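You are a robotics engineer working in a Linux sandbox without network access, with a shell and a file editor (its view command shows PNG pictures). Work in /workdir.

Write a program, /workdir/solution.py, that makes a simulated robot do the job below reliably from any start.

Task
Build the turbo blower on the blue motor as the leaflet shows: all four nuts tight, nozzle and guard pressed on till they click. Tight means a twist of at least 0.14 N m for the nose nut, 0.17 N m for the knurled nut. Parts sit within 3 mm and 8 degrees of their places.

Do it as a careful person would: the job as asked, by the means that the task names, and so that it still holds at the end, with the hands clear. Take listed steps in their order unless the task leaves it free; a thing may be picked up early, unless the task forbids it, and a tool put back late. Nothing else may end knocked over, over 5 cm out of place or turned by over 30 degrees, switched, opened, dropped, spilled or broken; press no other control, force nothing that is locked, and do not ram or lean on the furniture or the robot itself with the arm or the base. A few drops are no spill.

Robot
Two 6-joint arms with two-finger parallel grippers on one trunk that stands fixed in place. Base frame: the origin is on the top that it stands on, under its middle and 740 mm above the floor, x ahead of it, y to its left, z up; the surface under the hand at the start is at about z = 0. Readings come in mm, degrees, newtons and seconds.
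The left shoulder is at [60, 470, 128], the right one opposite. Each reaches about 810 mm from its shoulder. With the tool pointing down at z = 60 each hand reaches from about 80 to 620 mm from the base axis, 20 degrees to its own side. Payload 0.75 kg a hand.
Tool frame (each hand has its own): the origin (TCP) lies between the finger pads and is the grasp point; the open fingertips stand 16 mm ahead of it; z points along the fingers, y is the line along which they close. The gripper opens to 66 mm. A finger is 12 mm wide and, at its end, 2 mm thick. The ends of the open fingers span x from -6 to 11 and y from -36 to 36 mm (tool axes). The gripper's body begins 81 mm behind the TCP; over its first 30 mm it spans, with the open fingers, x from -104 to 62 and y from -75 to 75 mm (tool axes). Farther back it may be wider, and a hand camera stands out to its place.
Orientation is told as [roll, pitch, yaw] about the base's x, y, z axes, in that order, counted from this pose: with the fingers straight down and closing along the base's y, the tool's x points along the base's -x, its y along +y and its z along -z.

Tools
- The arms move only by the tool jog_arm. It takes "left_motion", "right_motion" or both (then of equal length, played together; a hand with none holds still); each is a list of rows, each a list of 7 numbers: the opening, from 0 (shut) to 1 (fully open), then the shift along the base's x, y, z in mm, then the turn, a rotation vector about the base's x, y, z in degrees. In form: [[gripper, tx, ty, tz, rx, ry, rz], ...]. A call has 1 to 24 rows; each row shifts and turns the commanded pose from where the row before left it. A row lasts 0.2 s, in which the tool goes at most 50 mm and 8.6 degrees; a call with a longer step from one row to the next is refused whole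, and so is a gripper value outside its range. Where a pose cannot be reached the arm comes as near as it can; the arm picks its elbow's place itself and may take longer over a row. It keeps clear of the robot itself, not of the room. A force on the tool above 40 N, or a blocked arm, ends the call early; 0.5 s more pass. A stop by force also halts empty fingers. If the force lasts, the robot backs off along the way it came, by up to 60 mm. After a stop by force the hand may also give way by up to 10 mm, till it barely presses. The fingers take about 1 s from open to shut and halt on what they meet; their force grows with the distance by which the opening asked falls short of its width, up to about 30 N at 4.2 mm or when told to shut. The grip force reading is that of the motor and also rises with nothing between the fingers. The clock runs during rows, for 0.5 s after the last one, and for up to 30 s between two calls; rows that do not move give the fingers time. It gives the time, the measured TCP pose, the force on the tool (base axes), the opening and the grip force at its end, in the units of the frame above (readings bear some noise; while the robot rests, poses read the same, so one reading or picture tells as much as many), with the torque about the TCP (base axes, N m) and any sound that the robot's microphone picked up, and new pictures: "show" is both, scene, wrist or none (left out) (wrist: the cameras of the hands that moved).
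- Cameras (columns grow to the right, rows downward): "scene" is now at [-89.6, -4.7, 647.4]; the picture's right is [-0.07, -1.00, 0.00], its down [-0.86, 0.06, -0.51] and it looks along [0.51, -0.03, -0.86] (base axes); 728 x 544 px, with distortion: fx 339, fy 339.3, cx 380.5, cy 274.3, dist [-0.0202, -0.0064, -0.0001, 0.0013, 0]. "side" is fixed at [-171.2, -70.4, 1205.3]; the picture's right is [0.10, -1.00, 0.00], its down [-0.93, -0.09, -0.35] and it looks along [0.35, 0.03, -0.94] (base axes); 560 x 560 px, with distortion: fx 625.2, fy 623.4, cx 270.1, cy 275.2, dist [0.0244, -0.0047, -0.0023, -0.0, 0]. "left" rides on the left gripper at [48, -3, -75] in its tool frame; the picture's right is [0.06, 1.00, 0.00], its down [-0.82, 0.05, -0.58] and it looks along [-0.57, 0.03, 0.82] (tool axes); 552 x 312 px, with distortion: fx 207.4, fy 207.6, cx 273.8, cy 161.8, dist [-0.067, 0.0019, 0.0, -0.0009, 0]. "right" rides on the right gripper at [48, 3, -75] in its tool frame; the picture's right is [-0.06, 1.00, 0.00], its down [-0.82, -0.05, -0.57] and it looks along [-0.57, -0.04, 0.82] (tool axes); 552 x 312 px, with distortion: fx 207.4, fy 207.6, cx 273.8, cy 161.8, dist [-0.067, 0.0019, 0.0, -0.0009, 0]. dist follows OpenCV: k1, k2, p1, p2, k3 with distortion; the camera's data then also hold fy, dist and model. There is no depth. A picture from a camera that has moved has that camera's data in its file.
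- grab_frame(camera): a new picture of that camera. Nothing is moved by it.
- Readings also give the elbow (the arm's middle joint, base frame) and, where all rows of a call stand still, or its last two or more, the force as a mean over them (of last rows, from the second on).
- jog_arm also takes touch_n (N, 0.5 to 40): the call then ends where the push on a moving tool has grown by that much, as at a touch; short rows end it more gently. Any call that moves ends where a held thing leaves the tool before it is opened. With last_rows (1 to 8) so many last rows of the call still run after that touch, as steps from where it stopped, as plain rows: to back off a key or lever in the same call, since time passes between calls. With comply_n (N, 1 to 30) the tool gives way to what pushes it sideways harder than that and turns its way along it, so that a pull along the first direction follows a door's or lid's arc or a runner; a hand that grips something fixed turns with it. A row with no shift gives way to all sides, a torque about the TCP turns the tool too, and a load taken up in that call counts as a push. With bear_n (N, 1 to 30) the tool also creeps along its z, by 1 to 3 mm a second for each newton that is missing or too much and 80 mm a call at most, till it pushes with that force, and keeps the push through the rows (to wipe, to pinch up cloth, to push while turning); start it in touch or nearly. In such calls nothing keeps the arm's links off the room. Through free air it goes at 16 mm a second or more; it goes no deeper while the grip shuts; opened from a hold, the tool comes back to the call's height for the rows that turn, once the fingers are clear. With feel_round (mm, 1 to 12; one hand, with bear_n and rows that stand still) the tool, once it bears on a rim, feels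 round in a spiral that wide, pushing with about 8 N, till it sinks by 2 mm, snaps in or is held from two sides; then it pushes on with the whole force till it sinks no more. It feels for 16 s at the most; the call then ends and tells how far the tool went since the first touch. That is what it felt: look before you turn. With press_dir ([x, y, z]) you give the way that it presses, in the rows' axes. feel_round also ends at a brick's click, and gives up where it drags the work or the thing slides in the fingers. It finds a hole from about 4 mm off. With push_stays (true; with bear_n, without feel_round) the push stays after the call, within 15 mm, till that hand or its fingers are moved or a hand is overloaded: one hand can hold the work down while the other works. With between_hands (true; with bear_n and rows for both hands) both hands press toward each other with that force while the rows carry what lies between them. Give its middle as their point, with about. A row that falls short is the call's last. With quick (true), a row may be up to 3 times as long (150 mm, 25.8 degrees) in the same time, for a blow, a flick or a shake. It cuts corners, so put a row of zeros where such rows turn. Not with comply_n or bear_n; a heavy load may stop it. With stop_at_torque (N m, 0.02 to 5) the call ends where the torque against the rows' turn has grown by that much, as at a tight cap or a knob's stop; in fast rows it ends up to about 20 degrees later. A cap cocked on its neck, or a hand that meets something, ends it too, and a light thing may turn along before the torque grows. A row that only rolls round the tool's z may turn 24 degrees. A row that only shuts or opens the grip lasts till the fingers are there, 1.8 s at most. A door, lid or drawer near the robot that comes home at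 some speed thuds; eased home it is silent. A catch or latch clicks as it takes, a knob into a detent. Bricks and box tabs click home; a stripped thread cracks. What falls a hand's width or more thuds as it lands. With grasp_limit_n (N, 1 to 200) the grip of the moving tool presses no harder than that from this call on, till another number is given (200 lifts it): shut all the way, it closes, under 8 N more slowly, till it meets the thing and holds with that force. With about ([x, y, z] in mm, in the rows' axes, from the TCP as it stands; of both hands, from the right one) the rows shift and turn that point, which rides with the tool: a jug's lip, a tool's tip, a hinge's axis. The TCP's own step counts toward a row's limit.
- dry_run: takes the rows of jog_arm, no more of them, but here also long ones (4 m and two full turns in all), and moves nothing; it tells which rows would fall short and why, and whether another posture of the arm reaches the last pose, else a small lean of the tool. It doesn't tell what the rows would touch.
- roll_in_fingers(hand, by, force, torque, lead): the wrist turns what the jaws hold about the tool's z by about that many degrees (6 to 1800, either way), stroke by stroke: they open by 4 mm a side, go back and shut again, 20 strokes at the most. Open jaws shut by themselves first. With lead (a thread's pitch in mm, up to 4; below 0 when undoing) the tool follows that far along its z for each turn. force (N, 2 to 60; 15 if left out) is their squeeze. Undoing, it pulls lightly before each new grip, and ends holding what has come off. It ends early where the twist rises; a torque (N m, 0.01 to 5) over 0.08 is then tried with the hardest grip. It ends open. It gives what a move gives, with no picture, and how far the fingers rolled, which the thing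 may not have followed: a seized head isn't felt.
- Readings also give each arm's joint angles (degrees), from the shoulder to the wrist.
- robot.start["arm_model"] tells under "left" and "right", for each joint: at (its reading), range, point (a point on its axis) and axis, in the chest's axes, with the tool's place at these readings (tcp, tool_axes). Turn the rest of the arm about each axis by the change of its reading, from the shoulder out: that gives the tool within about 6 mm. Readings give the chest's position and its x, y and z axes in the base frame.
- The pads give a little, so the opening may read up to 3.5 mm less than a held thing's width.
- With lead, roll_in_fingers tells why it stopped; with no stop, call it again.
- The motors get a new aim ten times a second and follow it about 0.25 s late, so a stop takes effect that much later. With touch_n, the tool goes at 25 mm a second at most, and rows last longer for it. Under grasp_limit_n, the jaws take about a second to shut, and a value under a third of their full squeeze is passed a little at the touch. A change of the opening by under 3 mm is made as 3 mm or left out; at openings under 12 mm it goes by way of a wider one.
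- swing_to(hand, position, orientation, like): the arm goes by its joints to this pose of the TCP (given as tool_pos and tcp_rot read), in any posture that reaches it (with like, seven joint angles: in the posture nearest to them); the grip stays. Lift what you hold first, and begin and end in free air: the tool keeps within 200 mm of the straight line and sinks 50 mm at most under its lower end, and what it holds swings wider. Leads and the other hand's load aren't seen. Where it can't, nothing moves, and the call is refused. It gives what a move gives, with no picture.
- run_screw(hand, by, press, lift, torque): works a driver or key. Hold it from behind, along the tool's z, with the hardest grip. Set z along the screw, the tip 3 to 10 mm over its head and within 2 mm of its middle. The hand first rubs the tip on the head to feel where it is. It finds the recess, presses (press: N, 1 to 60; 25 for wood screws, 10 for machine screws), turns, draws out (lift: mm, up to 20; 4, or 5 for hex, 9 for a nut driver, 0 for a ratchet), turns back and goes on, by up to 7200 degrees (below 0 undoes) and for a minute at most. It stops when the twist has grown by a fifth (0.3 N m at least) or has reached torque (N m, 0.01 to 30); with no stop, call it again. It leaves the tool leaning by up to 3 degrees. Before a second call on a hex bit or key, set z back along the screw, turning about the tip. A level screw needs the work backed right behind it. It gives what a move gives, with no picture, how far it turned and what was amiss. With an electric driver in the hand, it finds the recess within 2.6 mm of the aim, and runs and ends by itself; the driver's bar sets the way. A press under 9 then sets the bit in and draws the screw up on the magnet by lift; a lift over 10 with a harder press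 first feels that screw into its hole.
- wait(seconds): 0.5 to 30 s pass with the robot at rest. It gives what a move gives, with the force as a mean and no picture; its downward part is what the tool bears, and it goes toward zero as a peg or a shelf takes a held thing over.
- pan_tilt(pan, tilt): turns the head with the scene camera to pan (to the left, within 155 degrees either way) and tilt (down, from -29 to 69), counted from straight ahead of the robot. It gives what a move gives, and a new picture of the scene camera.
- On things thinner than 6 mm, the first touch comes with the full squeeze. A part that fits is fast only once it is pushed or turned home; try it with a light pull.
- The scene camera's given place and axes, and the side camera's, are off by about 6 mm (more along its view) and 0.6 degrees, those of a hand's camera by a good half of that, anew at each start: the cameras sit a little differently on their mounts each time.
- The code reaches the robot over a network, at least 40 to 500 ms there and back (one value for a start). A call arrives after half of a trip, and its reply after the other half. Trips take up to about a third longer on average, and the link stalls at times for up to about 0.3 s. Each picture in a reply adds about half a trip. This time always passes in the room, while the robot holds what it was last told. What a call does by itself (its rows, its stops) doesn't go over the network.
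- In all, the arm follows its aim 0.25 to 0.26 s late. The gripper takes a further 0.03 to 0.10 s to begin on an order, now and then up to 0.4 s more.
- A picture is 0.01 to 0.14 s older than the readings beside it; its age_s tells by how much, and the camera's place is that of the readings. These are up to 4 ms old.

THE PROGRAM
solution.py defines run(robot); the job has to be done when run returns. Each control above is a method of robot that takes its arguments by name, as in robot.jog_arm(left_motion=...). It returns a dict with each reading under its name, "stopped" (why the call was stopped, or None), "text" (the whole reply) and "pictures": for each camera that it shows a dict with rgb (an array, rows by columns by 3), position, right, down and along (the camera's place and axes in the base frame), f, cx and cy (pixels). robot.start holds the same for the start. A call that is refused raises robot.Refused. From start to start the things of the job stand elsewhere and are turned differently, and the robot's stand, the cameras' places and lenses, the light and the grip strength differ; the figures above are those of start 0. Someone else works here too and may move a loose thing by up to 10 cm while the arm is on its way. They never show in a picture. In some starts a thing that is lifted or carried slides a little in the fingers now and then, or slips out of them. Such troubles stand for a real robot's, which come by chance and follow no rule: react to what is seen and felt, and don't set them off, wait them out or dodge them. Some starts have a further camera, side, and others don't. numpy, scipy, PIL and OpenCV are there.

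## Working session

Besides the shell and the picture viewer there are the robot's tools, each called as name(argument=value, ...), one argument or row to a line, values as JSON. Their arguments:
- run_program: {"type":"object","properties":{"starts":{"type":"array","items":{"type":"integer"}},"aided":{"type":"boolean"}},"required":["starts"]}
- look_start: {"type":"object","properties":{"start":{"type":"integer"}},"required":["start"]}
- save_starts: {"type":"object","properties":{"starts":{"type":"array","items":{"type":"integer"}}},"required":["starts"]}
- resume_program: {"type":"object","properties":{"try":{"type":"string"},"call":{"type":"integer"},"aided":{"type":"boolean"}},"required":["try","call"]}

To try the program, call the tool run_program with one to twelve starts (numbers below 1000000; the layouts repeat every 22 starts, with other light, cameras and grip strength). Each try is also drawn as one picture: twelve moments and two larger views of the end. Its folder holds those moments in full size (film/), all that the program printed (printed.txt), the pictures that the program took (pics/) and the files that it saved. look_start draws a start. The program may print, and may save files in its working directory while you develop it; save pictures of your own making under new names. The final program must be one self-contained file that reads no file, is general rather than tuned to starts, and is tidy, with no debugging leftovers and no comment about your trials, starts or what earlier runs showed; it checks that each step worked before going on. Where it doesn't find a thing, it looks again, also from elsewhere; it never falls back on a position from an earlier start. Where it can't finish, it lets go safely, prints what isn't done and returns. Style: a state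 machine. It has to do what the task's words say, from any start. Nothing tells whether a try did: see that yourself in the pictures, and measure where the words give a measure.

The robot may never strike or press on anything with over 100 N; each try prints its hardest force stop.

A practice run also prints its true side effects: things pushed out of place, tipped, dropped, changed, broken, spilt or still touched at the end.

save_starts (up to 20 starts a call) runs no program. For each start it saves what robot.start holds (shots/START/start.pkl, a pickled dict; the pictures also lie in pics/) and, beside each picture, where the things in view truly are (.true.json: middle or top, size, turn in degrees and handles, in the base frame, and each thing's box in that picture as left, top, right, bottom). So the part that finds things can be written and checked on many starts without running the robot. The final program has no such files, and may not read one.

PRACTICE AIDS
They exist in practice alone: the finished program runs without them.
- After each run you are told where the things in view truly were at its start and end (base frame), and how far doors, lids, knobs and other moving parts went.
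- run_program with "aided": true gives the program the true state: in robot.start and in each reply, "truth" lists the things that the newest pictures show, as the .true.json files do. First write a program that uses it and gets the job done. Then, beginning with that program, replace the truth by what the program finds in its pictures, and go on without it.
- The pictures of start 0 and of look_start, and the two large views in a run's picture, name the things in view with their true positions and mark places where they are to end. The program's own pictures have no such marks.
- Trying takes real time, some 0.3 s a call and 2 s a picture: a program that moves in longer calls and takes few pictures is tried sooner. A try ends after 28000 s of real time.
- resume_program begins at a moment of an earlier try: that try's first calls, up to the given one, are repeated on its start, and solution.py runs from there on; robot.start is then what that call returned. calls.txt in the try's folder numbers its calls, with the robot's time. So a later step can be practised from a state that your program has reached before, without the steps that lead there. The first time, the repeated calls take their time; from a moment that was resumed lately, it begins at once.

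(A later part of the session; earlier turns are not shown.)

run_program(
  starts=[0,1,2,4,5,6,7,8,9,10,11,12],
  aided=true,
)

```text
start 0: the program ran to its end; ended at 1251 s after 441 calls; force stops 0; side effects: none; picture: runs/033_start0/film.png
truly, at the start (base frame, mm): foil bearing middle [425.0, 78.0, 11.0], turned -8.0 degrees; thrust collar middle [321.0, 387.0, 8.0], turned 58.0 degrees; small impeller middle [230.0, 233.0, 23.0], turned 158.0 degrees; spacer sleeve middle [196.0, -67.0, 8.0], turned -18.0 degrees; diffuser vane middle [303.0, 62.0, 12.0], turned 120.0 degrees; diffuser vane middle [298.0, 180.0, 12.0], turned 89.0 degrees; diffuser vane middle [221.0, 117.0, 12.0], turned 32.0 degrees; diffuser vane middle [358.0, 457.0, 12.0], turned 52.0 degrees; diffuser vane middle [317.0, 266.0, 12.0], turned 115.0 degrees; diffuser vane middle [288.0, 119.0, 12.0], turned 63.0 degrees; diffuser vane middle [429.0, 279.0, 12.0], turned -137.0 degrees; scroll casing middle [380.0, -275.0, 35.0], turned 177.0 degrees; nose nut middle [131.0, 197.0, 10.0], turned -84.0 degrees; knurled nut middle [223.0, -298.0, 9.0], turned -41.0 degrees; knurled nut middle [262.0, -202.0, 9.0], turned -178.0 degrees; knurled nut middle [108.0, -344.0, 9.0], turned 106.0 degrees
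truly, at the end (base frame, mm): foil bearing middle [320.0, -50.0, 59.0], turned 21.0 degrees; thrust collar middle [320.0, -50.0, 78.0], turned -135.0 degrees; small impeller middle [320.0, -50.0, 108.0], turned -112.0 degrees; spacer sleeve middle [196.0, -67.0, 8.0], turned -18.0 degrees; diffuser vane middle [320.0, -102.0, 88.0], turned -30.0 degrees; diffuser vane middle [297.0, -3.0, 88.0], turned 176.0 degrees; diffuser vane middle [342.0, -3.0, 88.0], turned 124.0 degrees; diffuser vane middle [280.0, -83.0, 90.0], turned -81.0 degrees; diffuser vane middle [361.0, -82.0, 88.0], turned 21.0 degrees; diffuser vane middle [269.0, -39.0, 88.0], turned -133.0 degrees; diffuser vane middle [371.0, -38.0, 88.0], turned 73.0 degrees; scroll casing middle [380.0, -275.0, 35.0], turned 177.0 degrees; nose nut middle [130.0, 112.0, 10.0], turned -175.0 degrees; knurled nut middle [223.0, -298.0, 9.0], turned -41.0 degrees; knurled nut middle [262.0, -202.0, 9.0], turned -178.0 degrees; knurled nut middle [108.0, -344.0, 9.0], turned 106.0 degrees
end DONE left 0 built 9 calls 441 ['#267 the vane does not go into its slot', '#345 the impeller is not in its seat', '#373 the impeller is not to be found', '#404 the impeller is not to be found', '#440 the impeller is not to be found'] 5

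start 1: the program ran to its end; ended at 1125 s after 388 calls; force stops 0; side effects: none; picture: runs/033_start1/film.png
truly, at the start (base frame, mm): foil bearing middle [300.0, 197.0, 11.0], turned -122.0 degrees; thrust collar middle [467.0, 377.0, 8.0], turned -102.0 degrees; small impeller middle [276.0, 372.0, 23.0], turned -131.0 degrees; spacer sleeve middle [264.0, 52.0, 8.0], turned 65.0 degrees; diffuser vane middle [181.0, 23.0, 12.0], turned 171.0 degrees; diffuser vane middle [428.0, 5.0, 3.0], turned 80.0 degrees; diffuser vane middle [235.0, 219.0, 12.0], turned 87.0 degrees; diffuser vane middle [130.0, 176.0, 12.0], turned 89.0 degrees; diffuser vane middle [481.0, 135.0, 12.0], turned 123.0 degrees; diffuser vane middle [424.0, 74.0, 12.0], turned -97.0 degrees; diffuser vane middle [490.0, 46.0, 12.0], turned 9.0 degrees; scroll casing middle [363.0, -255.0, 35.0], turned -129.0 degrees; nose nut middle [124.0, -84.0, 10.0], turned -153.0 degrees; knurled nut middle [198.0, -56.0, 9.0], turned 124.0 degrees; knurled nut middle [73.0, -107.0, 9.0], turned 33.0 degrees; knurled nut middle [106.0, -215.0, 9.0], turned 101.0 degrees
truly, at the end (base frame, mm): foil bearing middle [320.0, -50.0, 59.0], turned 122.0 degrees; thrust collar middle [320.0, -50.0, 78.0], turned 140.0 degrees; small impeller middle [276.0, 372.0, 23.0], turned -131.0 degrees; spacer sleeve middle [264.0, 52.0, 8.0], turned 65.0 degrees; diffuser vane middle [371.0, -38.0, 88.0], turned 73.0 degrees; diffuser vane middle [434.0, 5.0, 3.0], turned 109.0 degrees; diffuser vane middle [269.0, -39.0, 88.0], turned -133.0 degrees; diffuser vane middle [361.0, -83.0, 88.0], turned 21.0 degrees; diffuser vane middle [298.0, -4.0, 88.0], turned 176.0 degrees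; diffuser vane middle [342.0, -4.0, 88.0], turned 124.0 degrees; diffuser vane middle [280.0, -84.0, 90.0], turned -81.0 degrees; scroll casing middle [363.0, -255.0, 35.0], turned -129.0 degrees; nose nut middle [124.0, -84.0, 10.0], turned -153.0 degrees; knurled nut middle [198.0, -56.0, 9.0], turned 124.0 degrees; knurled nut middle [73.0, -107.0, 9.0], turned 33.0 degrees; knurled nut middle [106.0, -215.0, 9.0], turned 101.0 degrees
end DONE left 0 built 8 calls 388 ['#259 the fingers have not closed on the diffu', '#322 the fingers have not closed on the diffu', '#331 the fingers have not closed on the diffu', '#342 the fingers have not closed on the diffu', '#355 the fingers have not closed on the diffu'] 8

start 2: the program ran to its end; ended at 1131 s after 359 calls; force stops 0; side effects: none; picture: runs/033_start2/film.png
truly, at the start (base frame, mm): foil bearing middle [191.0, 250.0, 11.0], turned -141.0 degrees; thrust collar middle [276.0, 487.0, 8.0], turned 101.0 degrees; small impeller middle [-37.0, 239.0, 23.0], turned 121.0 degrees; spacer sleeve middle [467.0, 223.0, 8.0], turned 94.0 degrees; diffuser vane middle [269.0, 176.0, 12.0], turned -146.0 degrees; diffuser vane middle [398.0, 163.0, 12.0], turned -48.0 degrees; diffuser vane middle [391.0, 346.0, 12.0], turned 109.0 degrees; diffuser vane middle [241.0, 341.0, 12.0], turned -61.0 degrees; diffuser vane middle [462.0, 464.0, 12.0], turned -180.0 degrees; diffuser vane middle [92.0, 44.0, 12.0], turned -143.0 degrees; diffuser vane middle [348.0, 170.0, 12.0], turned 146.0 degrees; scroll casing middle [386.0, -131.0, 35.0], turned 80.0 degrees; nose nut middle [338.0, -301.0, 10.0], turned 150.0 degrees; knurled nut middle [158.0, -306.0, 9.0], turned 104.0 degrees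; knurled nut middle [144.0, -127.0, 9.0], turned -35.0 degrees; knurled nut middle [202.0, -113.0, 9.0], turned 161.0 degrees
truly, at the end (base frame, mm): foil bearing middle [270.0, 50.0, 59.0], turned -145.0 degrees; thrust collar middle [270.0, 50.0, 78.0], turned -19.0 degrees; small impeller middle [270.0, 50.0, 108.0], turned -148.0 degrees; spacer sleeve middle [467.0, 223.0, 8.0], turned 94.0 degrees; diffuser vane middle [270.0, -2.0, 88.0], turned -30.0 degrees; diffuser vane middle [220.0, 62.0, 88.0], turned -133.0 degrees; diffuser vane middle [230.0, 17.0, 90.0], turned -81.0 degrees; diffuser vane middle [247.0, 97.0, 88.0], turned 176.0 degrees; diffuser vane middle [293.0, 96.0, 88.0], turned 124.0 degrees; diffuser vane middle [311.0, 18.0, 88.0], turned 21.0 degrees; diffuser vane middle [321.0, 61.0, 88.0], turned 73.0 degrees; scroll casing middle [386.0, -131.0, 35.0], turned 80.0 degrees; nose nut middle [338.0, -301.0, 10.0], turned 150.0 degrees; knurled nut middle [158.0, -306.0, 9.0], turned 104.0 degrees; knurled nut middle [144.0, -127.0, 9.0], turned -35.0 degrees; knurled nut middle [202.0, -113.0, 9.0], turned 161.0 degrees
end DONE left 0 built 9 calls 359 ['#262 the impeller is not in its seat', '#289 the impeller is not to be found', '#324 the impeller is not to be found', '#358 the impeller is not to be found'] 4

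start 4: the program ran to its end; ended at 1125 s after 432 calls; force stops 0; side effects: none; picture: runs/033_start4/film.png
truly, at the start (base frame, mm): foil bearing middle [84.0, 69.0, 11.0], turned -32.0 degrees; thrust collar middle [319.0, 236.0, 8.0], turned 124.0 degrees; small impeller middle [265.0, 326.0, 23.0], turned -25.0 degrees; spacer sleeve middle [451.0, 230.0, 8.0], turned -16.0 degrees; diffuser vane middle [297.0, 116.0, 12.0], turned 74.0 degrees; diffuser vane middle [491.0, 319.0, 12.0], turned 113.0 degrees; diffuser vane middle [173.0, 36.0, 12.0], turned 155.0 degrees; diffuser vane middle [260.0, 413.0, 12.0], turned 148.0 degrees; diffuser vane middle [264.0, 201.0, 12.0], turned 70.0 degrees; diffuser vane middle [456.0, 137.0, 12.0], turned -124.0 degrees; diffuser vane middle [444.0, -16.0, 12.0], turned -165.0 degrees; scroll casing middle [464.0, -204.0, 35.0], turned -122.0 degrees; nose nut middle [213.0, 92.0, 10.0], turned 52.0 degrees; knurled nut middle [225.0, -140.0, 9.0], turned 144.0 degrees; knurled nut middle [399.0, -378.0, 9.0], turned -33.0 degrees; knurled nut middle [332.0, -389.0, 9.0], turned 159.0 degrees
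truly, at the end (base frame, mm): foil bearing middle [320.0, 0.0, 59.0], turned 117.0 degrees; thrust collar middle [320.0, 0.0, 78.0], turned 64.0 degrees; small impeller middle [320.0, 0.0, 108.0], turned -85.0 degrees; spacer sleeve middle [451.0, 230.0, 8.0], turned -16.0 degrees; diffuser vane middle [361.0, -32.0, 88.0], turned 22.0 degrees; diffuser vane middle [297.0, 47.0, 88.0], turned 177.0 degrees; diffuser vane middle [279.0, -32.0, 88.0], turned -81.0 degrees; diffuser vane middle [371.0, 11.0, 88.0], turned 72.0 degrees; diffuser vane middle [269.0, 11.0, 88.0], turned -132.0 degrees; diffuser vane middle [343.0, 47.0, 88.0], turned 124.0 degrees; diffuser vane middle [320.0, -52.0, 88.0], turned -30.0 degrees; scroll casing middle [464.0, -204.0, 35.0], turned -122.0 degrees; nose nut middle [213.0, 92.0, 10.0], turned 52.0 degrees; knurled nut middle [225.0, -140.0, 9.0], turned 144.0 degrees; knurled nut middle [399.0, -378.0, 9.0], turned -33.0 degrees; knurled nut middle [332.0, -389.0, 9.0], turned 159.0 degrees
end DONE left 0 built 9 calls 432 ['#326 the impeller is not in its seat', '#357 the impeller is not to be found', '#400 the impeller is not to be found', '#430 the impeller is not to be found'] 4

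start 5: the program ran to its end; ended at 724 s after 279 calls; force stops 1, the hardest at 40 N; side effects: none; picture: runs/033_start5/film.png
truly, at the start (base frame, mm): foil bearing middle [219.0, 409.0, 11.0], turned 39.0 degrees; thrust collar middle [121.0, 98.0, 8.0], turned 174.0 degrees; small impeller middle [208.0, 188.0, 23.0], turned 108.0 degrees; spacer sleeve middle [445.0, 306.0, 8.0], turned 74.0 degrees; diffuser vane middle [226.0, 106.0, 12.0], turned -55.0 degrees; diffuser vane middle [282.0, 470.0, 12.0], turned 79.0 degrees; diffuser vane middle [386.0, 430.0, 3.0], turned -124.0 degrees; diffuser vane middle [434.0, 139.0, 12.0], turned 76.0 degrees; diffuser vane middle [446.0, 185.0, 12.0], turned -86.0 degrees; diffuser vane middle [420.0, -6.0, 12.0], turned 89.0 degrees; diffuser vane middle [430.0, -75.0, 12.0], turned -170.0 degrees; scroll casing middle [427.0, -431.0, 35.0], turned -86.0 degrees; nose nut middle [188.0, -415.0, 10.0], turned 59.0 degrees; knurled nut middle [222.0, 54.0, 9.0], turned 152.0 degrees; knurled nut middle [162.0, -240.0, 9.0], turned 98.0 degrees; knurled nut middle [467.0, -16.0, 9.0], turned 15.0 degrees
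truly, at the end (base frame, mm): foil bearing middle [320.0, 1.0, 59.0], turned 129.0 degrees; thrust collar middle [320.0, 0.0, 78.0], turned 175.0 degrees; small impeller middle [208.0, 188.0, 23.0], turned 108.0 degrees; spacer sleeve middle [445.0, 306.0, 8.0], turned 74.0 degrees; diffuser vane middle [320.0, -52.0, 88.0], turned -30.0 degrees; diffuser vane middle [279.0, -33.0, 88.0], turned -81.0 degrees; diffuser vane middle [363.0, 425.0, 3.0], turned -90.0 degrees; diffuser vane middle [270.0, 11.0, 88.0], turned -133.0 degrees; diffuser vane middle [298.0, 47.0, 88.0], turned 176.0 degrees; diffuser vane middle [420.0, -6.0, 12.0], turned 89.0 degrees; diffuser vane middle [361.0, -32.0, 88.0], turned 21.0 degrees; scroll casing middle [427.0, -431.0, 35.0], turned -86.0 degrees; nose nut middle [188.0, -415.0, 10.0], turned 59.0 degrees; knurled nut middle [222.0, 54.0, 9.0], turned 152.0 degrees; knurled nut middle [162.0, -240.0, 9.0], turned 98.0 degrees; knurled nut middle [467.0, -16.0, 9.0], turned 15.0 degrees
end DONE left 0 built 7 calls 279 ['#209 the fingers have not closed on the diffu', '#217 the diffuser vane cannot be gripped wher', '#231 the fingers have not closed on the diffu', '#242 the fingers have not closed on the diffu', '#251 the fingers have not closed on the diffu'] 8

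start 6: the program ran to its end; ended at 1502 s after 493 calls; force stops 0; side effects: none; picture: runs/033_start6/film.png
truly, at the start (base frame, mm): foil bearing middle [249.0, 278.0, 11.0], turned -38.0 degrees; thrust collar middle [246.0, 107.0, 8.0], turned -90.0 degrees; small impeller middle [161.0, 341.0, 23.0], turned -61.0 degrees; spacer sleeve middle [409.0, -108.0, 8.0], turned -15.0 degrees; diffuser vane middle [419.0, 276.0, 12.0], turned -154.0 degrees; diffuser vane middle [276.0, 6.0, 12.0], turned 127.0 degrees; diffuser vane middle [182.0, 31.0, 12.0], turned -132.0 degrees; diffuser vane middle [90.0, 136.0, 12.0], turned -22.0 degrees; diffuser vane middle [391.0, -67.0, 12.0], turned -103.0 degrees; diffuser vane middle [413.0, 125.0, 12.0], turned 155.0 degrees; diffuser vane middle [135.0, -92.0, 12.0], turned 99.0 degrees; scroll casing middle [447.0, -355.0, 35.0], turned 87.0 degrees; nose nut middle [93.0, -205.0, 10.0], turned 94.0 degrees; knurled nut middle [324.0, -328.0, 9.0], turned 18.0 degrees; knurled nut middle [269.0, -241.0, 9.0], turned 119.0 degrees; knurled nut middle [266.0, -437.0, 9.0], turned 128.0 degrees
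truly, at the end (base frame, mm): foil bearing middle [270.0, -100.0, 59.0], turned -36.0 degrees; thrust collar middle [270.0, -100.0, 78.0], turned -47.0 degrees; small impeller middle [270.0, -100.0, 108.0], turned -132.0 degrees; spacer sleeve middle [409.0, -108.0, 8.0], turned -15.0 degrees; diffuser vane middle [230.0, -133.0, 88.0], turned -81.0 degrees; diffuser vane middle [270.0, -152.0, 88.0], turned -30.0 degrees; diffuser vane middle [321.0, -88.0, 88.0], turned 73.0 degrees; diffuser vane middle [247.0, -53.0, 88.0], turned 176.0 degrees; diffuser vane middle [220.0, -88.0, 88.0], turned -133.0 degrees; diffuser vane middle [292.0, -53.0, 88.0], turned 124.0 degrees; diffuser vane middle [311.0, -132.0, 88.0], turned 21.0 degrees; scroll casing middle [447.0, -355.0, 35.0], turned 87.0 degrees; nose nut middle [93.0, -205.0, 10.0], turned 94.0 degrees; knurled nut middle [324.0, -328.0, 9.0], turned 18.0 degrees; knurled nut middle [269.0, -241.0, 9.0], turned 119.0 degrees; knurled nut middle [266.0, -437.0, 9.0], turned 128.0 degrees
end DONE left 0 built 9 calls 493 ['#405 the impeller is not in its seat', '#433 the impeller is not to be found', '#462 the impeller is not to be found', '#492 the impeller is not to be found'] 4

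start 7: the program ran to its end; ended at 1105 s after 375 calls; force stops 0; side effects: none; picture: runs/033_start7/film.png
truly, at the start (base frame, mm): foil bearing middle [261.0, 557.0, 11.0], turned -8.0 degrees; thrust collar middle [20.0, 152.0, 8.0], turned -140.0 degrees; small impeller middle [264.0, 276.0, 23.0], turned -68.0 degrees; spacer sleeve middle [519.0, 107.0, 8.0], turned 37.0 degrees; diffuser vane middle [483.0, 131.0, 12.0], turned -109.0 degrees; diffuser vane middle [372.0, 198.0, 12.0], turned -26.0 degrees; diffuser vane middle [213.0, 389.0, 12.0], turned -131.0 degrees; diffuser vane middle [111.0, 158.0, 12.0], turned 166.0 degrees; diffuser vane middle [201.0, 185.0, 12.0], turned 162.0 degrees; diffuser vane middle [453.0, 305.0, 12.0], turned -131.0 degrees; diffuser vane middle [330.0, -68.0, 12.0], turned 12.0 degrees; scroll casing middle [467.0, -124.0, 35.0], turned -163.0 degrees; nose nut middle [461.0, 66.0, 10.0], turned -45.0 degrees; knurled nut middle [46.0, -79.0, 9.0], turned 115.0 degrees; knurled nut middle [218.0, 133.0, 9.0], turned 111.0 degrees; knurled nut middle [175.0, 78.0, 9.0], turned -134.0 degrees
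truly, at the end (base frame, mm): foil bearing middle [320.0, 100.0, 59.0], turned -10.0 degrees; thrust collar middle [320.0, 100.0, 78.0], turned -67.0 degrees; small impeller middle [320.0, 100.0, 108.0], turned 19.0 degrees; spacer sleeve middle [519.0, 107.0, 8.0], turned 37.0 degrees; diffuser vane middle [371.0, 111.0, 88.0], turned 73.0 degrees; diffuser vane middle [320.0, 48.0, 88.0], turned -30.0 degrees; diffuser vane middle [269.0, 111.0, 88.0], turned -133.0 degrees; diffuser vane middle [279.0, 67.0, 88.0], turned -81.0 degrees; diffuser vane middle [297.0, 146.0, 88.0], turned 176.0 degrees; diffuser vane middle [361.0, 67.0, 88.0], turned 21.0 degrees; diffuser vane middle [342.0, 147.0, 88.0], turned 125.0 degrees; scroll casing middle [467.0, -124.0, 35.0], turned -163.0 degrees; nose nut middle [461.0, 66.0, 10.0], turned -45.0 degrees; knurled nut middle [46.0, -79.0, 9.0], turned 115.0 degrees; knurled nut middle [218.0, 133.0, 9.0], turned 111.0 degrees; knurled nut middle [175.0, 78.0, 9.0], turned -134.0 degrees
end DONE left 0 built 9 calls 375 ['#304 the impeller is not in its seat', '#331 the impeller is not to be found', '#342 out of reach', '#374 the impeller is not to be found'] 4

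start 8: the program ran to its end; ended at 1059 s after 369 calls; force stops 0; side effects: none; picture: runs/033_start8/film.png
truly, at the start (base frame, mm): foil bearing middle [431.0, 38.0, 11.0], turned 135.0 degrees; thrust collar middle [271.0, 111.0, 8.0], turned -2.0 degrees; small impeller middle [40.0, 129.0, 23.0], turned 35.0 degrees; spacer sleeve middle [387.0, -200.0, 8.0], turned 27.0 degrees; diffuser vane middle [170.0, 287.0, 12.0], turned -157.0 degrees; diffuser vane middle [394.0, 449.0, 12.0], turned 24.0 degrees; diffuser vane middle [79.0, 257.0, 12.0], turned 28.0 degrees; diffuser vane middle [421.0, 355.0, 14.0], turned -13.0 degrees; diffuser vane middle [473.0, 381.0, 12.0], turned 179.0 degrees; diffuser vane middle [527.0, -104.0, 12.0], turned 19.0 degrees; diffuser vane middle [192.0, -94.0, 12.0], turned -1.0 degrees; scroll casing middle [577.0, -232.0, 35.0], turned -76.0 degrees; nose nut middle [340.0, -234.0, 10.0], turned 19.0 degrees; knurled nut middle [263.0, -263.0, 9.0], turned -150.0 degrees; knurled nut middle [186.0, -191.0, 9.0], turned -72.0 degrees; knurled nut middle [355.0, -387.0, 9.0], turned -96.0 degrees
truly, at the end (base frame, mm): foil bearing middle [320.0, -50.0, 59.0], turned 167.0 degrees; thrust collar middle [320.0, -49.0, 78.0], turned 56.0 degrees; small impeller middle [320.0, -50.0, 108.0], turned 34.0 degrees; spacer sleeve middle [387.0, -200.0, 8.0], turned 27.0 degrees; diffuser vane middle [361.0, -82.0, 88.0], turned 21.0 degrees; diffuser vane middle [297.0, -3.0, 88.0], turned 176.0 degrees; diffuser vane middle [320.0, -102.0, 92.0], turned -30.0 degrees; diffuser vane middle [269.0, -38.0, 88.0], turned -132.0 degrees; diffuser vane middle [342.0, -3.0, 88.0], turned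 125.0 degrees; diffuser vane middle [371.0, -38.0, 88.0], turned 73.0 degrees; diffuser vane middle [279.0, -82.0, 88.0], turned -82.0 degrees; scroll casing middle [577.0, -232.0, 35.0], turned -76.0 degrees; nose nut middle [340.0, -234.0, 10.0], turned 19.0 degrees; knurled nut middle [263.0, -263.0, 9.0], turned -150.0 degrees; knurled nut middle [186.0, -191.0, 9.0], turned -72.0 degrees; knurled nut middle [355.0, -387.0, 9.0], turned -96.0 degrees
end DONE left 0 built 9 calls 369 ['#281 the impeller is not in its seat', '#304 out of reach', '#337 the impeller is not to be found', '#368 the impeller is not to be found'] 4

start 9: the program ran to its end; ended at 1193 s after 411 calls; force stops 0; side effects: none; picture: runs/033_start9/film.png
truly, at the start (base frame, mm): foil bearing middle [213.0, 319.0, 11.0], turned 113.0 degrees; thrust collar middle [113.0, 261.0, 8.0], turned 132.0 degrees; small impeller middle [281.0, 455.0, 23.0], turned -149.0 degrees; spacer sleeve middle [37.0, 272.0, 8.0], turned -107.0 degrees; diffuser vane middle [296.0, 244.0, 12.0], turned -175.0 degrees; diffuser vane middle [471.0, 121.0, 12.0], turned -73.0 degrees; diffuser vane middle [289.0, 287.0, 12.0], turned 128.0 degrees; diffuser vane middle [420.0, 501.0, 12.0], turned -143.0 degrees; diffuser vane middle [278.0, 179.0, 12.0], turned -80.0 degrees; diffuser vane middle [466.0, 294.0, 12.0], turned 158.0 degrees; diffuser vane middle [418.0, 18.0, 12.0], turned 122.0 degrees; scroll casing middle [528.0, -199.0, 35.0], turned 151.0 degrees; nose nut middle [214.0, 115.0, 10.0], turned 157.0 degrees; knurled nut middle [380.0, -225.0, 9.0], turned 178.0 degrees; knurled nut middle [274.0, -330.0, 9.0], turned -141.0 degrees; knurled nut middle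 [219.0, -6.0, 9.0], turned -87.0 degrees
truly, at the end (base frame, mm): foil bearing middle [320.0, 50.0, 59.0], turned 112.0 degrees; thrust collar middle [320.0, 50.0, 78.0], turned 134.0 degrees; small impeller middle [320.0, 50.0, 108.0], turned -87.0 degrees; spacer sleeve middle [37.0, 272.0, 8.0], turned -107.0 degrees; diffuser vane middle [297.0, 97.0, 88.0], turned 176.0 degrees; diffuser vane middle [280.0, 18.0, 88.0], turned -82.0 degrees; diffuser vane middle [371.0, 61.0, 88.0], turned 73.0 degrees; diffuser vane middle [361.0, 18.0, 88.0], turned 22.0 degrees; diffuser vane middle [320.0, -2.0, 88.0], turned -30.0 degrees; diffuser vane middle [342.0, 96.0, 88.0], turned 125.0 degrees; diffuser vane middle [269.0, 61.0, 88.0], turned -133.0 degrees; scroll casing middle [528.0, -199.0, 35.0], turned 151.0 degrees; nose nut middle [214.0, 115.0, 10.0], turned 157.0 degrees; knurled nut middle [380.0, -225.0, 9.0], turned 178.0 degrees; knurled nut middle [274.0, -330.0, 9.0], turned -141.0 degrees; knurled nut middle [219.0, -6.0, 9.0], turned -87.0 degrees
end DONE left 0 built 9 calls 411 ['#229 the diffuser vane cannot be gripped wher', '#263 the diffuser vane is not to be found', '#325 the impeller is not in its seat', '#352 the impeller is not to be found', '#380 the impeller is not to be found'] 6

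start 10: the program ran to its end; ended at 1215 s after 430 calls; force stops 0; side effects: none; picture: runs/033_start10/film.png
truly, at the start (base frame, mm): foil bearing middle [239.0, -199.0, 11.0], turned -22.0 degrees; thrust collar middle [243.0, 82.0, 8.0], turned -71.0 degrees; small impeller middle [116.0, 287.0, 23.0], turned 38.0 degrees; spacer sleeve middle [135.0, -121.0, 8.0], turned -172.0 degrees; diffuser vane middle [277.0, 149.0, 12.0], turned 122.0 degrees; diffuser vane middle [181.0, 44.0, 12.0], turned -164.0 degrees; diffuser vane middle [431.0, -85.0, 12.0], turned -80.0 degrees; diffuser vane middle [464.0, 145.0, 12.0], turned -100.0 degrees; diffuser vane middle [311.0, -3.0, 12.0], turned 0.0 degrees; diffuser vane middle [197.0, -53.0, 12.0], turned -101.0 degrees; diffuser vane middle [518.0, -124.0, 12.0], turned -46.0 degrees; scroll casing middle [556.0, -290.0, 35.0], turned 55.0 degrees; nose nut middle [308.0, -235.0, 10.0], turned 144.0 degrees; knurled nut middle [326.0, -440.0, 9.0], turned 27.0 degrees; knurled nut middle [179.0, -195.0, 9.0], turned -22.0 degrees; knurled nut middle [413.0, -500.0, 9.0], turned 57.0 degrees
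truly, at the end (base frame, mm): foil bearing middle [320.0, -100.0, 59.0], turned -21.0 degrees; thrust collar middle [320.0, -100.0, 78.0], turned -27.0 degrees; small impeller middle [320.0, -100.0, 108.0], turned -37.0 degrees; spacer sleeve middle [135.0, -121.0, 8.0], turned -172.0 degrees; diffuser vane middle [342.0, -53.0, 88.0], turned 124.0 degrees; diffuser vane middle [297.0, -53.0, 88.0], turned 176.0 degrees; diffuser vane middle [270.0, -88.0, 88.0], turned -133.0 degrees; diffuser vane middle [360.0, -132.0, 88.0], turned 21.0 degrees; diffuser vane middle [320.0, -152.0, 88.0], turned -28.0 degrees; diffuser vane middle [371.0, -88.0, 88.0], turned 73.0 degrees; diffuser vane middle [280.0, -132.0, 88.0], turned -81.0 degrees; scroll casing middle [556.0, -290.0, 35.0], turned 55.0 degrees; nose nut middle [308.0, -235.0, 10.0], turned 144.0 degrees; knurled nut middle [326.0, -440.0, 9.0], turned 27.0 degrees; knurled nut middle [179.0, -195.0, 9.0], turned -22.0 degrees; knurled nut middle [413.0, -500.0, 9.0], turned 57.0 degrees
end DONE left 0 built 9 calls 430 ['#344 the impeller is not in its seat', '#373 the impeller is not to be found', '#401 the impeller is not to be found', '#429 the impeller is not to be found'] 4

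start 11: the program ran to its end; ended at 1163 s after 376 calls; force stops 0; side effects: none; picture: runs/033_start11/film.png
truly, at the start (base frame, mm): foil bearing middle [250.0, 452.0, 11.0], turned 117.0 degrees; thrust collar middle [98.0, 285.0, 8.0], turned 51.0 degrees; small impeller middle [253.0, 317.0, 23.0], turned -93.0 degrees; spacer sleeve middle [139.0, 19.0, 8.0], turned 136.0 degrees; diffuser vane middle [427.0, 436.0, 12.0], turned -136.0 degrees; diffuser vane middle [278.0, 199.0, 12.0], turned -138.0 degrees; diffuser vane middle [481.0, 490.0, 12.0], turned -94.0 degrees; diffuser vane middle [531.0, 422.0, 12.0], turned -148.0 degrees; diffuser vane middle [146.0, 281.0, 12.0], turned -87.0 degrees; diffuser vane middle [462.0, 67.0, 12.0], turned -14.0 degrees; diffuser vane middle [392.0, 157.0, 12.0], turned -38.0 degrees; scroll casing middle [284.0, -225.0, 35.0], turned -104.0 degrees; nose nut middle [205.0, -370.0, 10.0], turned 51.0 degrees; knurled nut middle [110.0, -260.0, 9.0], turned -23.0 degrees; knurled nut middle [195.0, -78.0, 9.0], turned -133.0 degrees; knurled nut middle [395.0, -91.0, 9.0], turned -109.0 degrees
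truly, at the end (base frame, mm): foil bearing middle [320.0, 50.0, 59.0], turned 117.0 degrees; thrust collar middle [320.0, 50.0, 78.0], turned 96.0 degrees; small impeller middle [320.0, 50.0, 108.0], turned -18.0 degrees; spacer sleeve middle [139.0, 19.0, 8.0], turned 136.0 degrees; diffuser vane middle [361.0, 17.0, 88.0], turned 22.0 degrees; diffuser vane middle [298.0, 97.0, 88.0], turned 176.0 degrees; diffuser vane middle [371.0, 61.0, 88.0], turned 73.0 degrees; diffuser vane middle [320.0, -2.0, 88.0], turned -30.0 degrees; diffuser vane middle [279.0, 17.0, 88.0], turned -81.0 degrees; diffuser vane middle [269.0, 62.0, 88.0], turned -132.0 degrees; diffuser vane middle [342.0, 97.0, 88.0], turned 124.0 degrees; scroll casing middle [284.0, -225.0, 35.0], turned -104.0 degrees; nose nut middle [205.0, -370.0, 10.0], turned 51.0 degrees; knurled nut middle [110.0, -260.0, 9.0], turned -23.0 degrees; knurled nut middle [195.0, -78.0, 9.0], turned -133.0 degrees; knurled nut middle [395.0, -91.0, 9.0], turned -109.0 degrees
end DONE left 0 built 9 calls 376 ['#286 the impeller is not in its seat', '#316 the impeller is not to be found', '#346 the impeller is not to be found', '#375 the impeller is not to be found'] 4

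start 12: the program ran to its end; ended at 1142 s after 424 calls; force stops 0; side effects: none; picture: runs/033_start12/film.png
truly, at the start (base frame, mm): foil bearing middle [248.0, 153.0, 11.0], turned -88.0 degrees; thrust collar middle [445.0, 67.0, 8.0], turned 86.0 degrees; small impeller middle [279.0, 339.0, 23.0], turned 178.0 degrees; spacer sleeve middle [346.0, -141.0, 8.0], turned -12.0 degrees; diffuser vane middle [417.0, 123.0, 12.0], turned -147.0 degrees; diffuser vane middle [208.0, 202.0, 12.0], turned -10.0 degrees; diffuser vane middle [184.0, 64.0, 12.0], turned -165.0 degrees; diffuser vane middle [175.0, 156.0, 12.0], turned -164.0 degrees; diffuser vane middle [58.0, 257.0, 12.0], turned -130.0 degrees; diffuser vane middle [424.0, 448.0, 12.0], turned -169.0 degrees; diffuser vane middle [313.0, 149.0, 12.0], turned -11.0 degrees; scroll casing middle [504.0, -164.0, 35.0], turned 148.0 degrees; nose nut middle [169.0, -252.0, 10.0], turned 74.0 degrees; knurled nut middle [257.0, -346.0, 9.0], turned -23.0 degrees; knurled nut middle [186.0, -105.0, 9.0], turned 30.0 degrees; knurled nut middle [34.0, -330.0, 9.0], turned 86.0 degrees
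truly, at the end (base frame, mm): foil bearing middle [320.0, 1.0, 60.0], turned -153.0 degrees; thrust collar middle [320.0, 0.0, 79.0], turned -168.0 degrees; small impeller middle [320.0, 0.0, 109.0], turned 120.0 degrees; spacer sleeve middle [346.0, -141.0, 8.0], turned -12.0 degrees; diffuser vane middle [342.0, 47.0, 88.0], turned 124.0 degrees; diffuser vane middle [297.0, 47.0, 88.0], turned 176.0 degrees; diffuser vane middle [279.0, -33.0, 88.0], turned -82.0 degrees; diffuser vane middle [361.0, -32.0, 88.0], turned 21.0 degrees; diffuser vane middle [371.0, 12.0, 88.0], turned 73.0 degrees; diffuser vane middle [320.0, -52.0, 88.0], turned -29.0 degrees; diffuser vane middle [269.0, 11.0, 88.0], turned -133.0 degrees; scroll casing middle [504.0, -164.0, 35.0], turned 148.0 degrees; nose nut middle [169.0, -252.0, 10.0], turned 74.0 degrees; knurled nut middle [257.0, -346.0, 9.0], turned -23.0 degrees; knurled nut middle [186.0, -105.0, 9.0], turned 30.0 degrees; knurled nut middle [34.0, -330.0, 9.0], turned 86.0 degrees
end DONE left 0 built 9 calls 424 ['#324 the impeller is not in its seat', '#357 the impeller is not to be found', '#391 the impeller is not to be found', '#423 the impeller is not to be found'] 4
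```

```bash
cd /workdir && ls && wc -l src/*
```

```text
an1.py
an2.py
an3.py
ba5.pkl
build.py
cal1.py
cal2.py
cal8.pkl
cal8r.pkl
ck.py
cmpfit.py
col1.py
col2.py
cv0.py
det1.pkl
det1.py
det2.py
det3.py
det4.py
det5.py
det6.py
devexp.py
devlog.py
devtail.py
devtruth.py
ds.py
dv.py
ed.py
ef.py
exp.py
exp1.py
exp2.py
exp_k.py
exp_lie.py
exp_noz.py
exp_vane.py
fing.py
fits.py
fp.pkl
kin.py
m1.py
m2.py
m6.pkl
mount8.pkl
o1.txt
o2.txt
pics
pics.py
plantest.py
runs
shots
showfit.py
simple.py
slip.py
solution.py
src
src_025
srv.py
srv2.pkl
srv2.py
srv3.pkl
srv3.py
start0
stiff.py
stiff2.py
sv2.pkl
sv2.py
t.py
t1.py
t2.py
t3.py
t4.py
tr.py
ts.py
u.py
v
vs.py
vs2.py
    98 src/a_geom.py
   217 src/b_vision.py
   108 src/c_shapes.py
   115 src/d_parts.py
   250 src/e_arm.py
   160 src/f_room.py
   132 src/g_cal.py
   249 src/h_plan.py
   225 src/j_find.py
    85 src/k_look.py
   537 src/m_build.py
  2176 total
```

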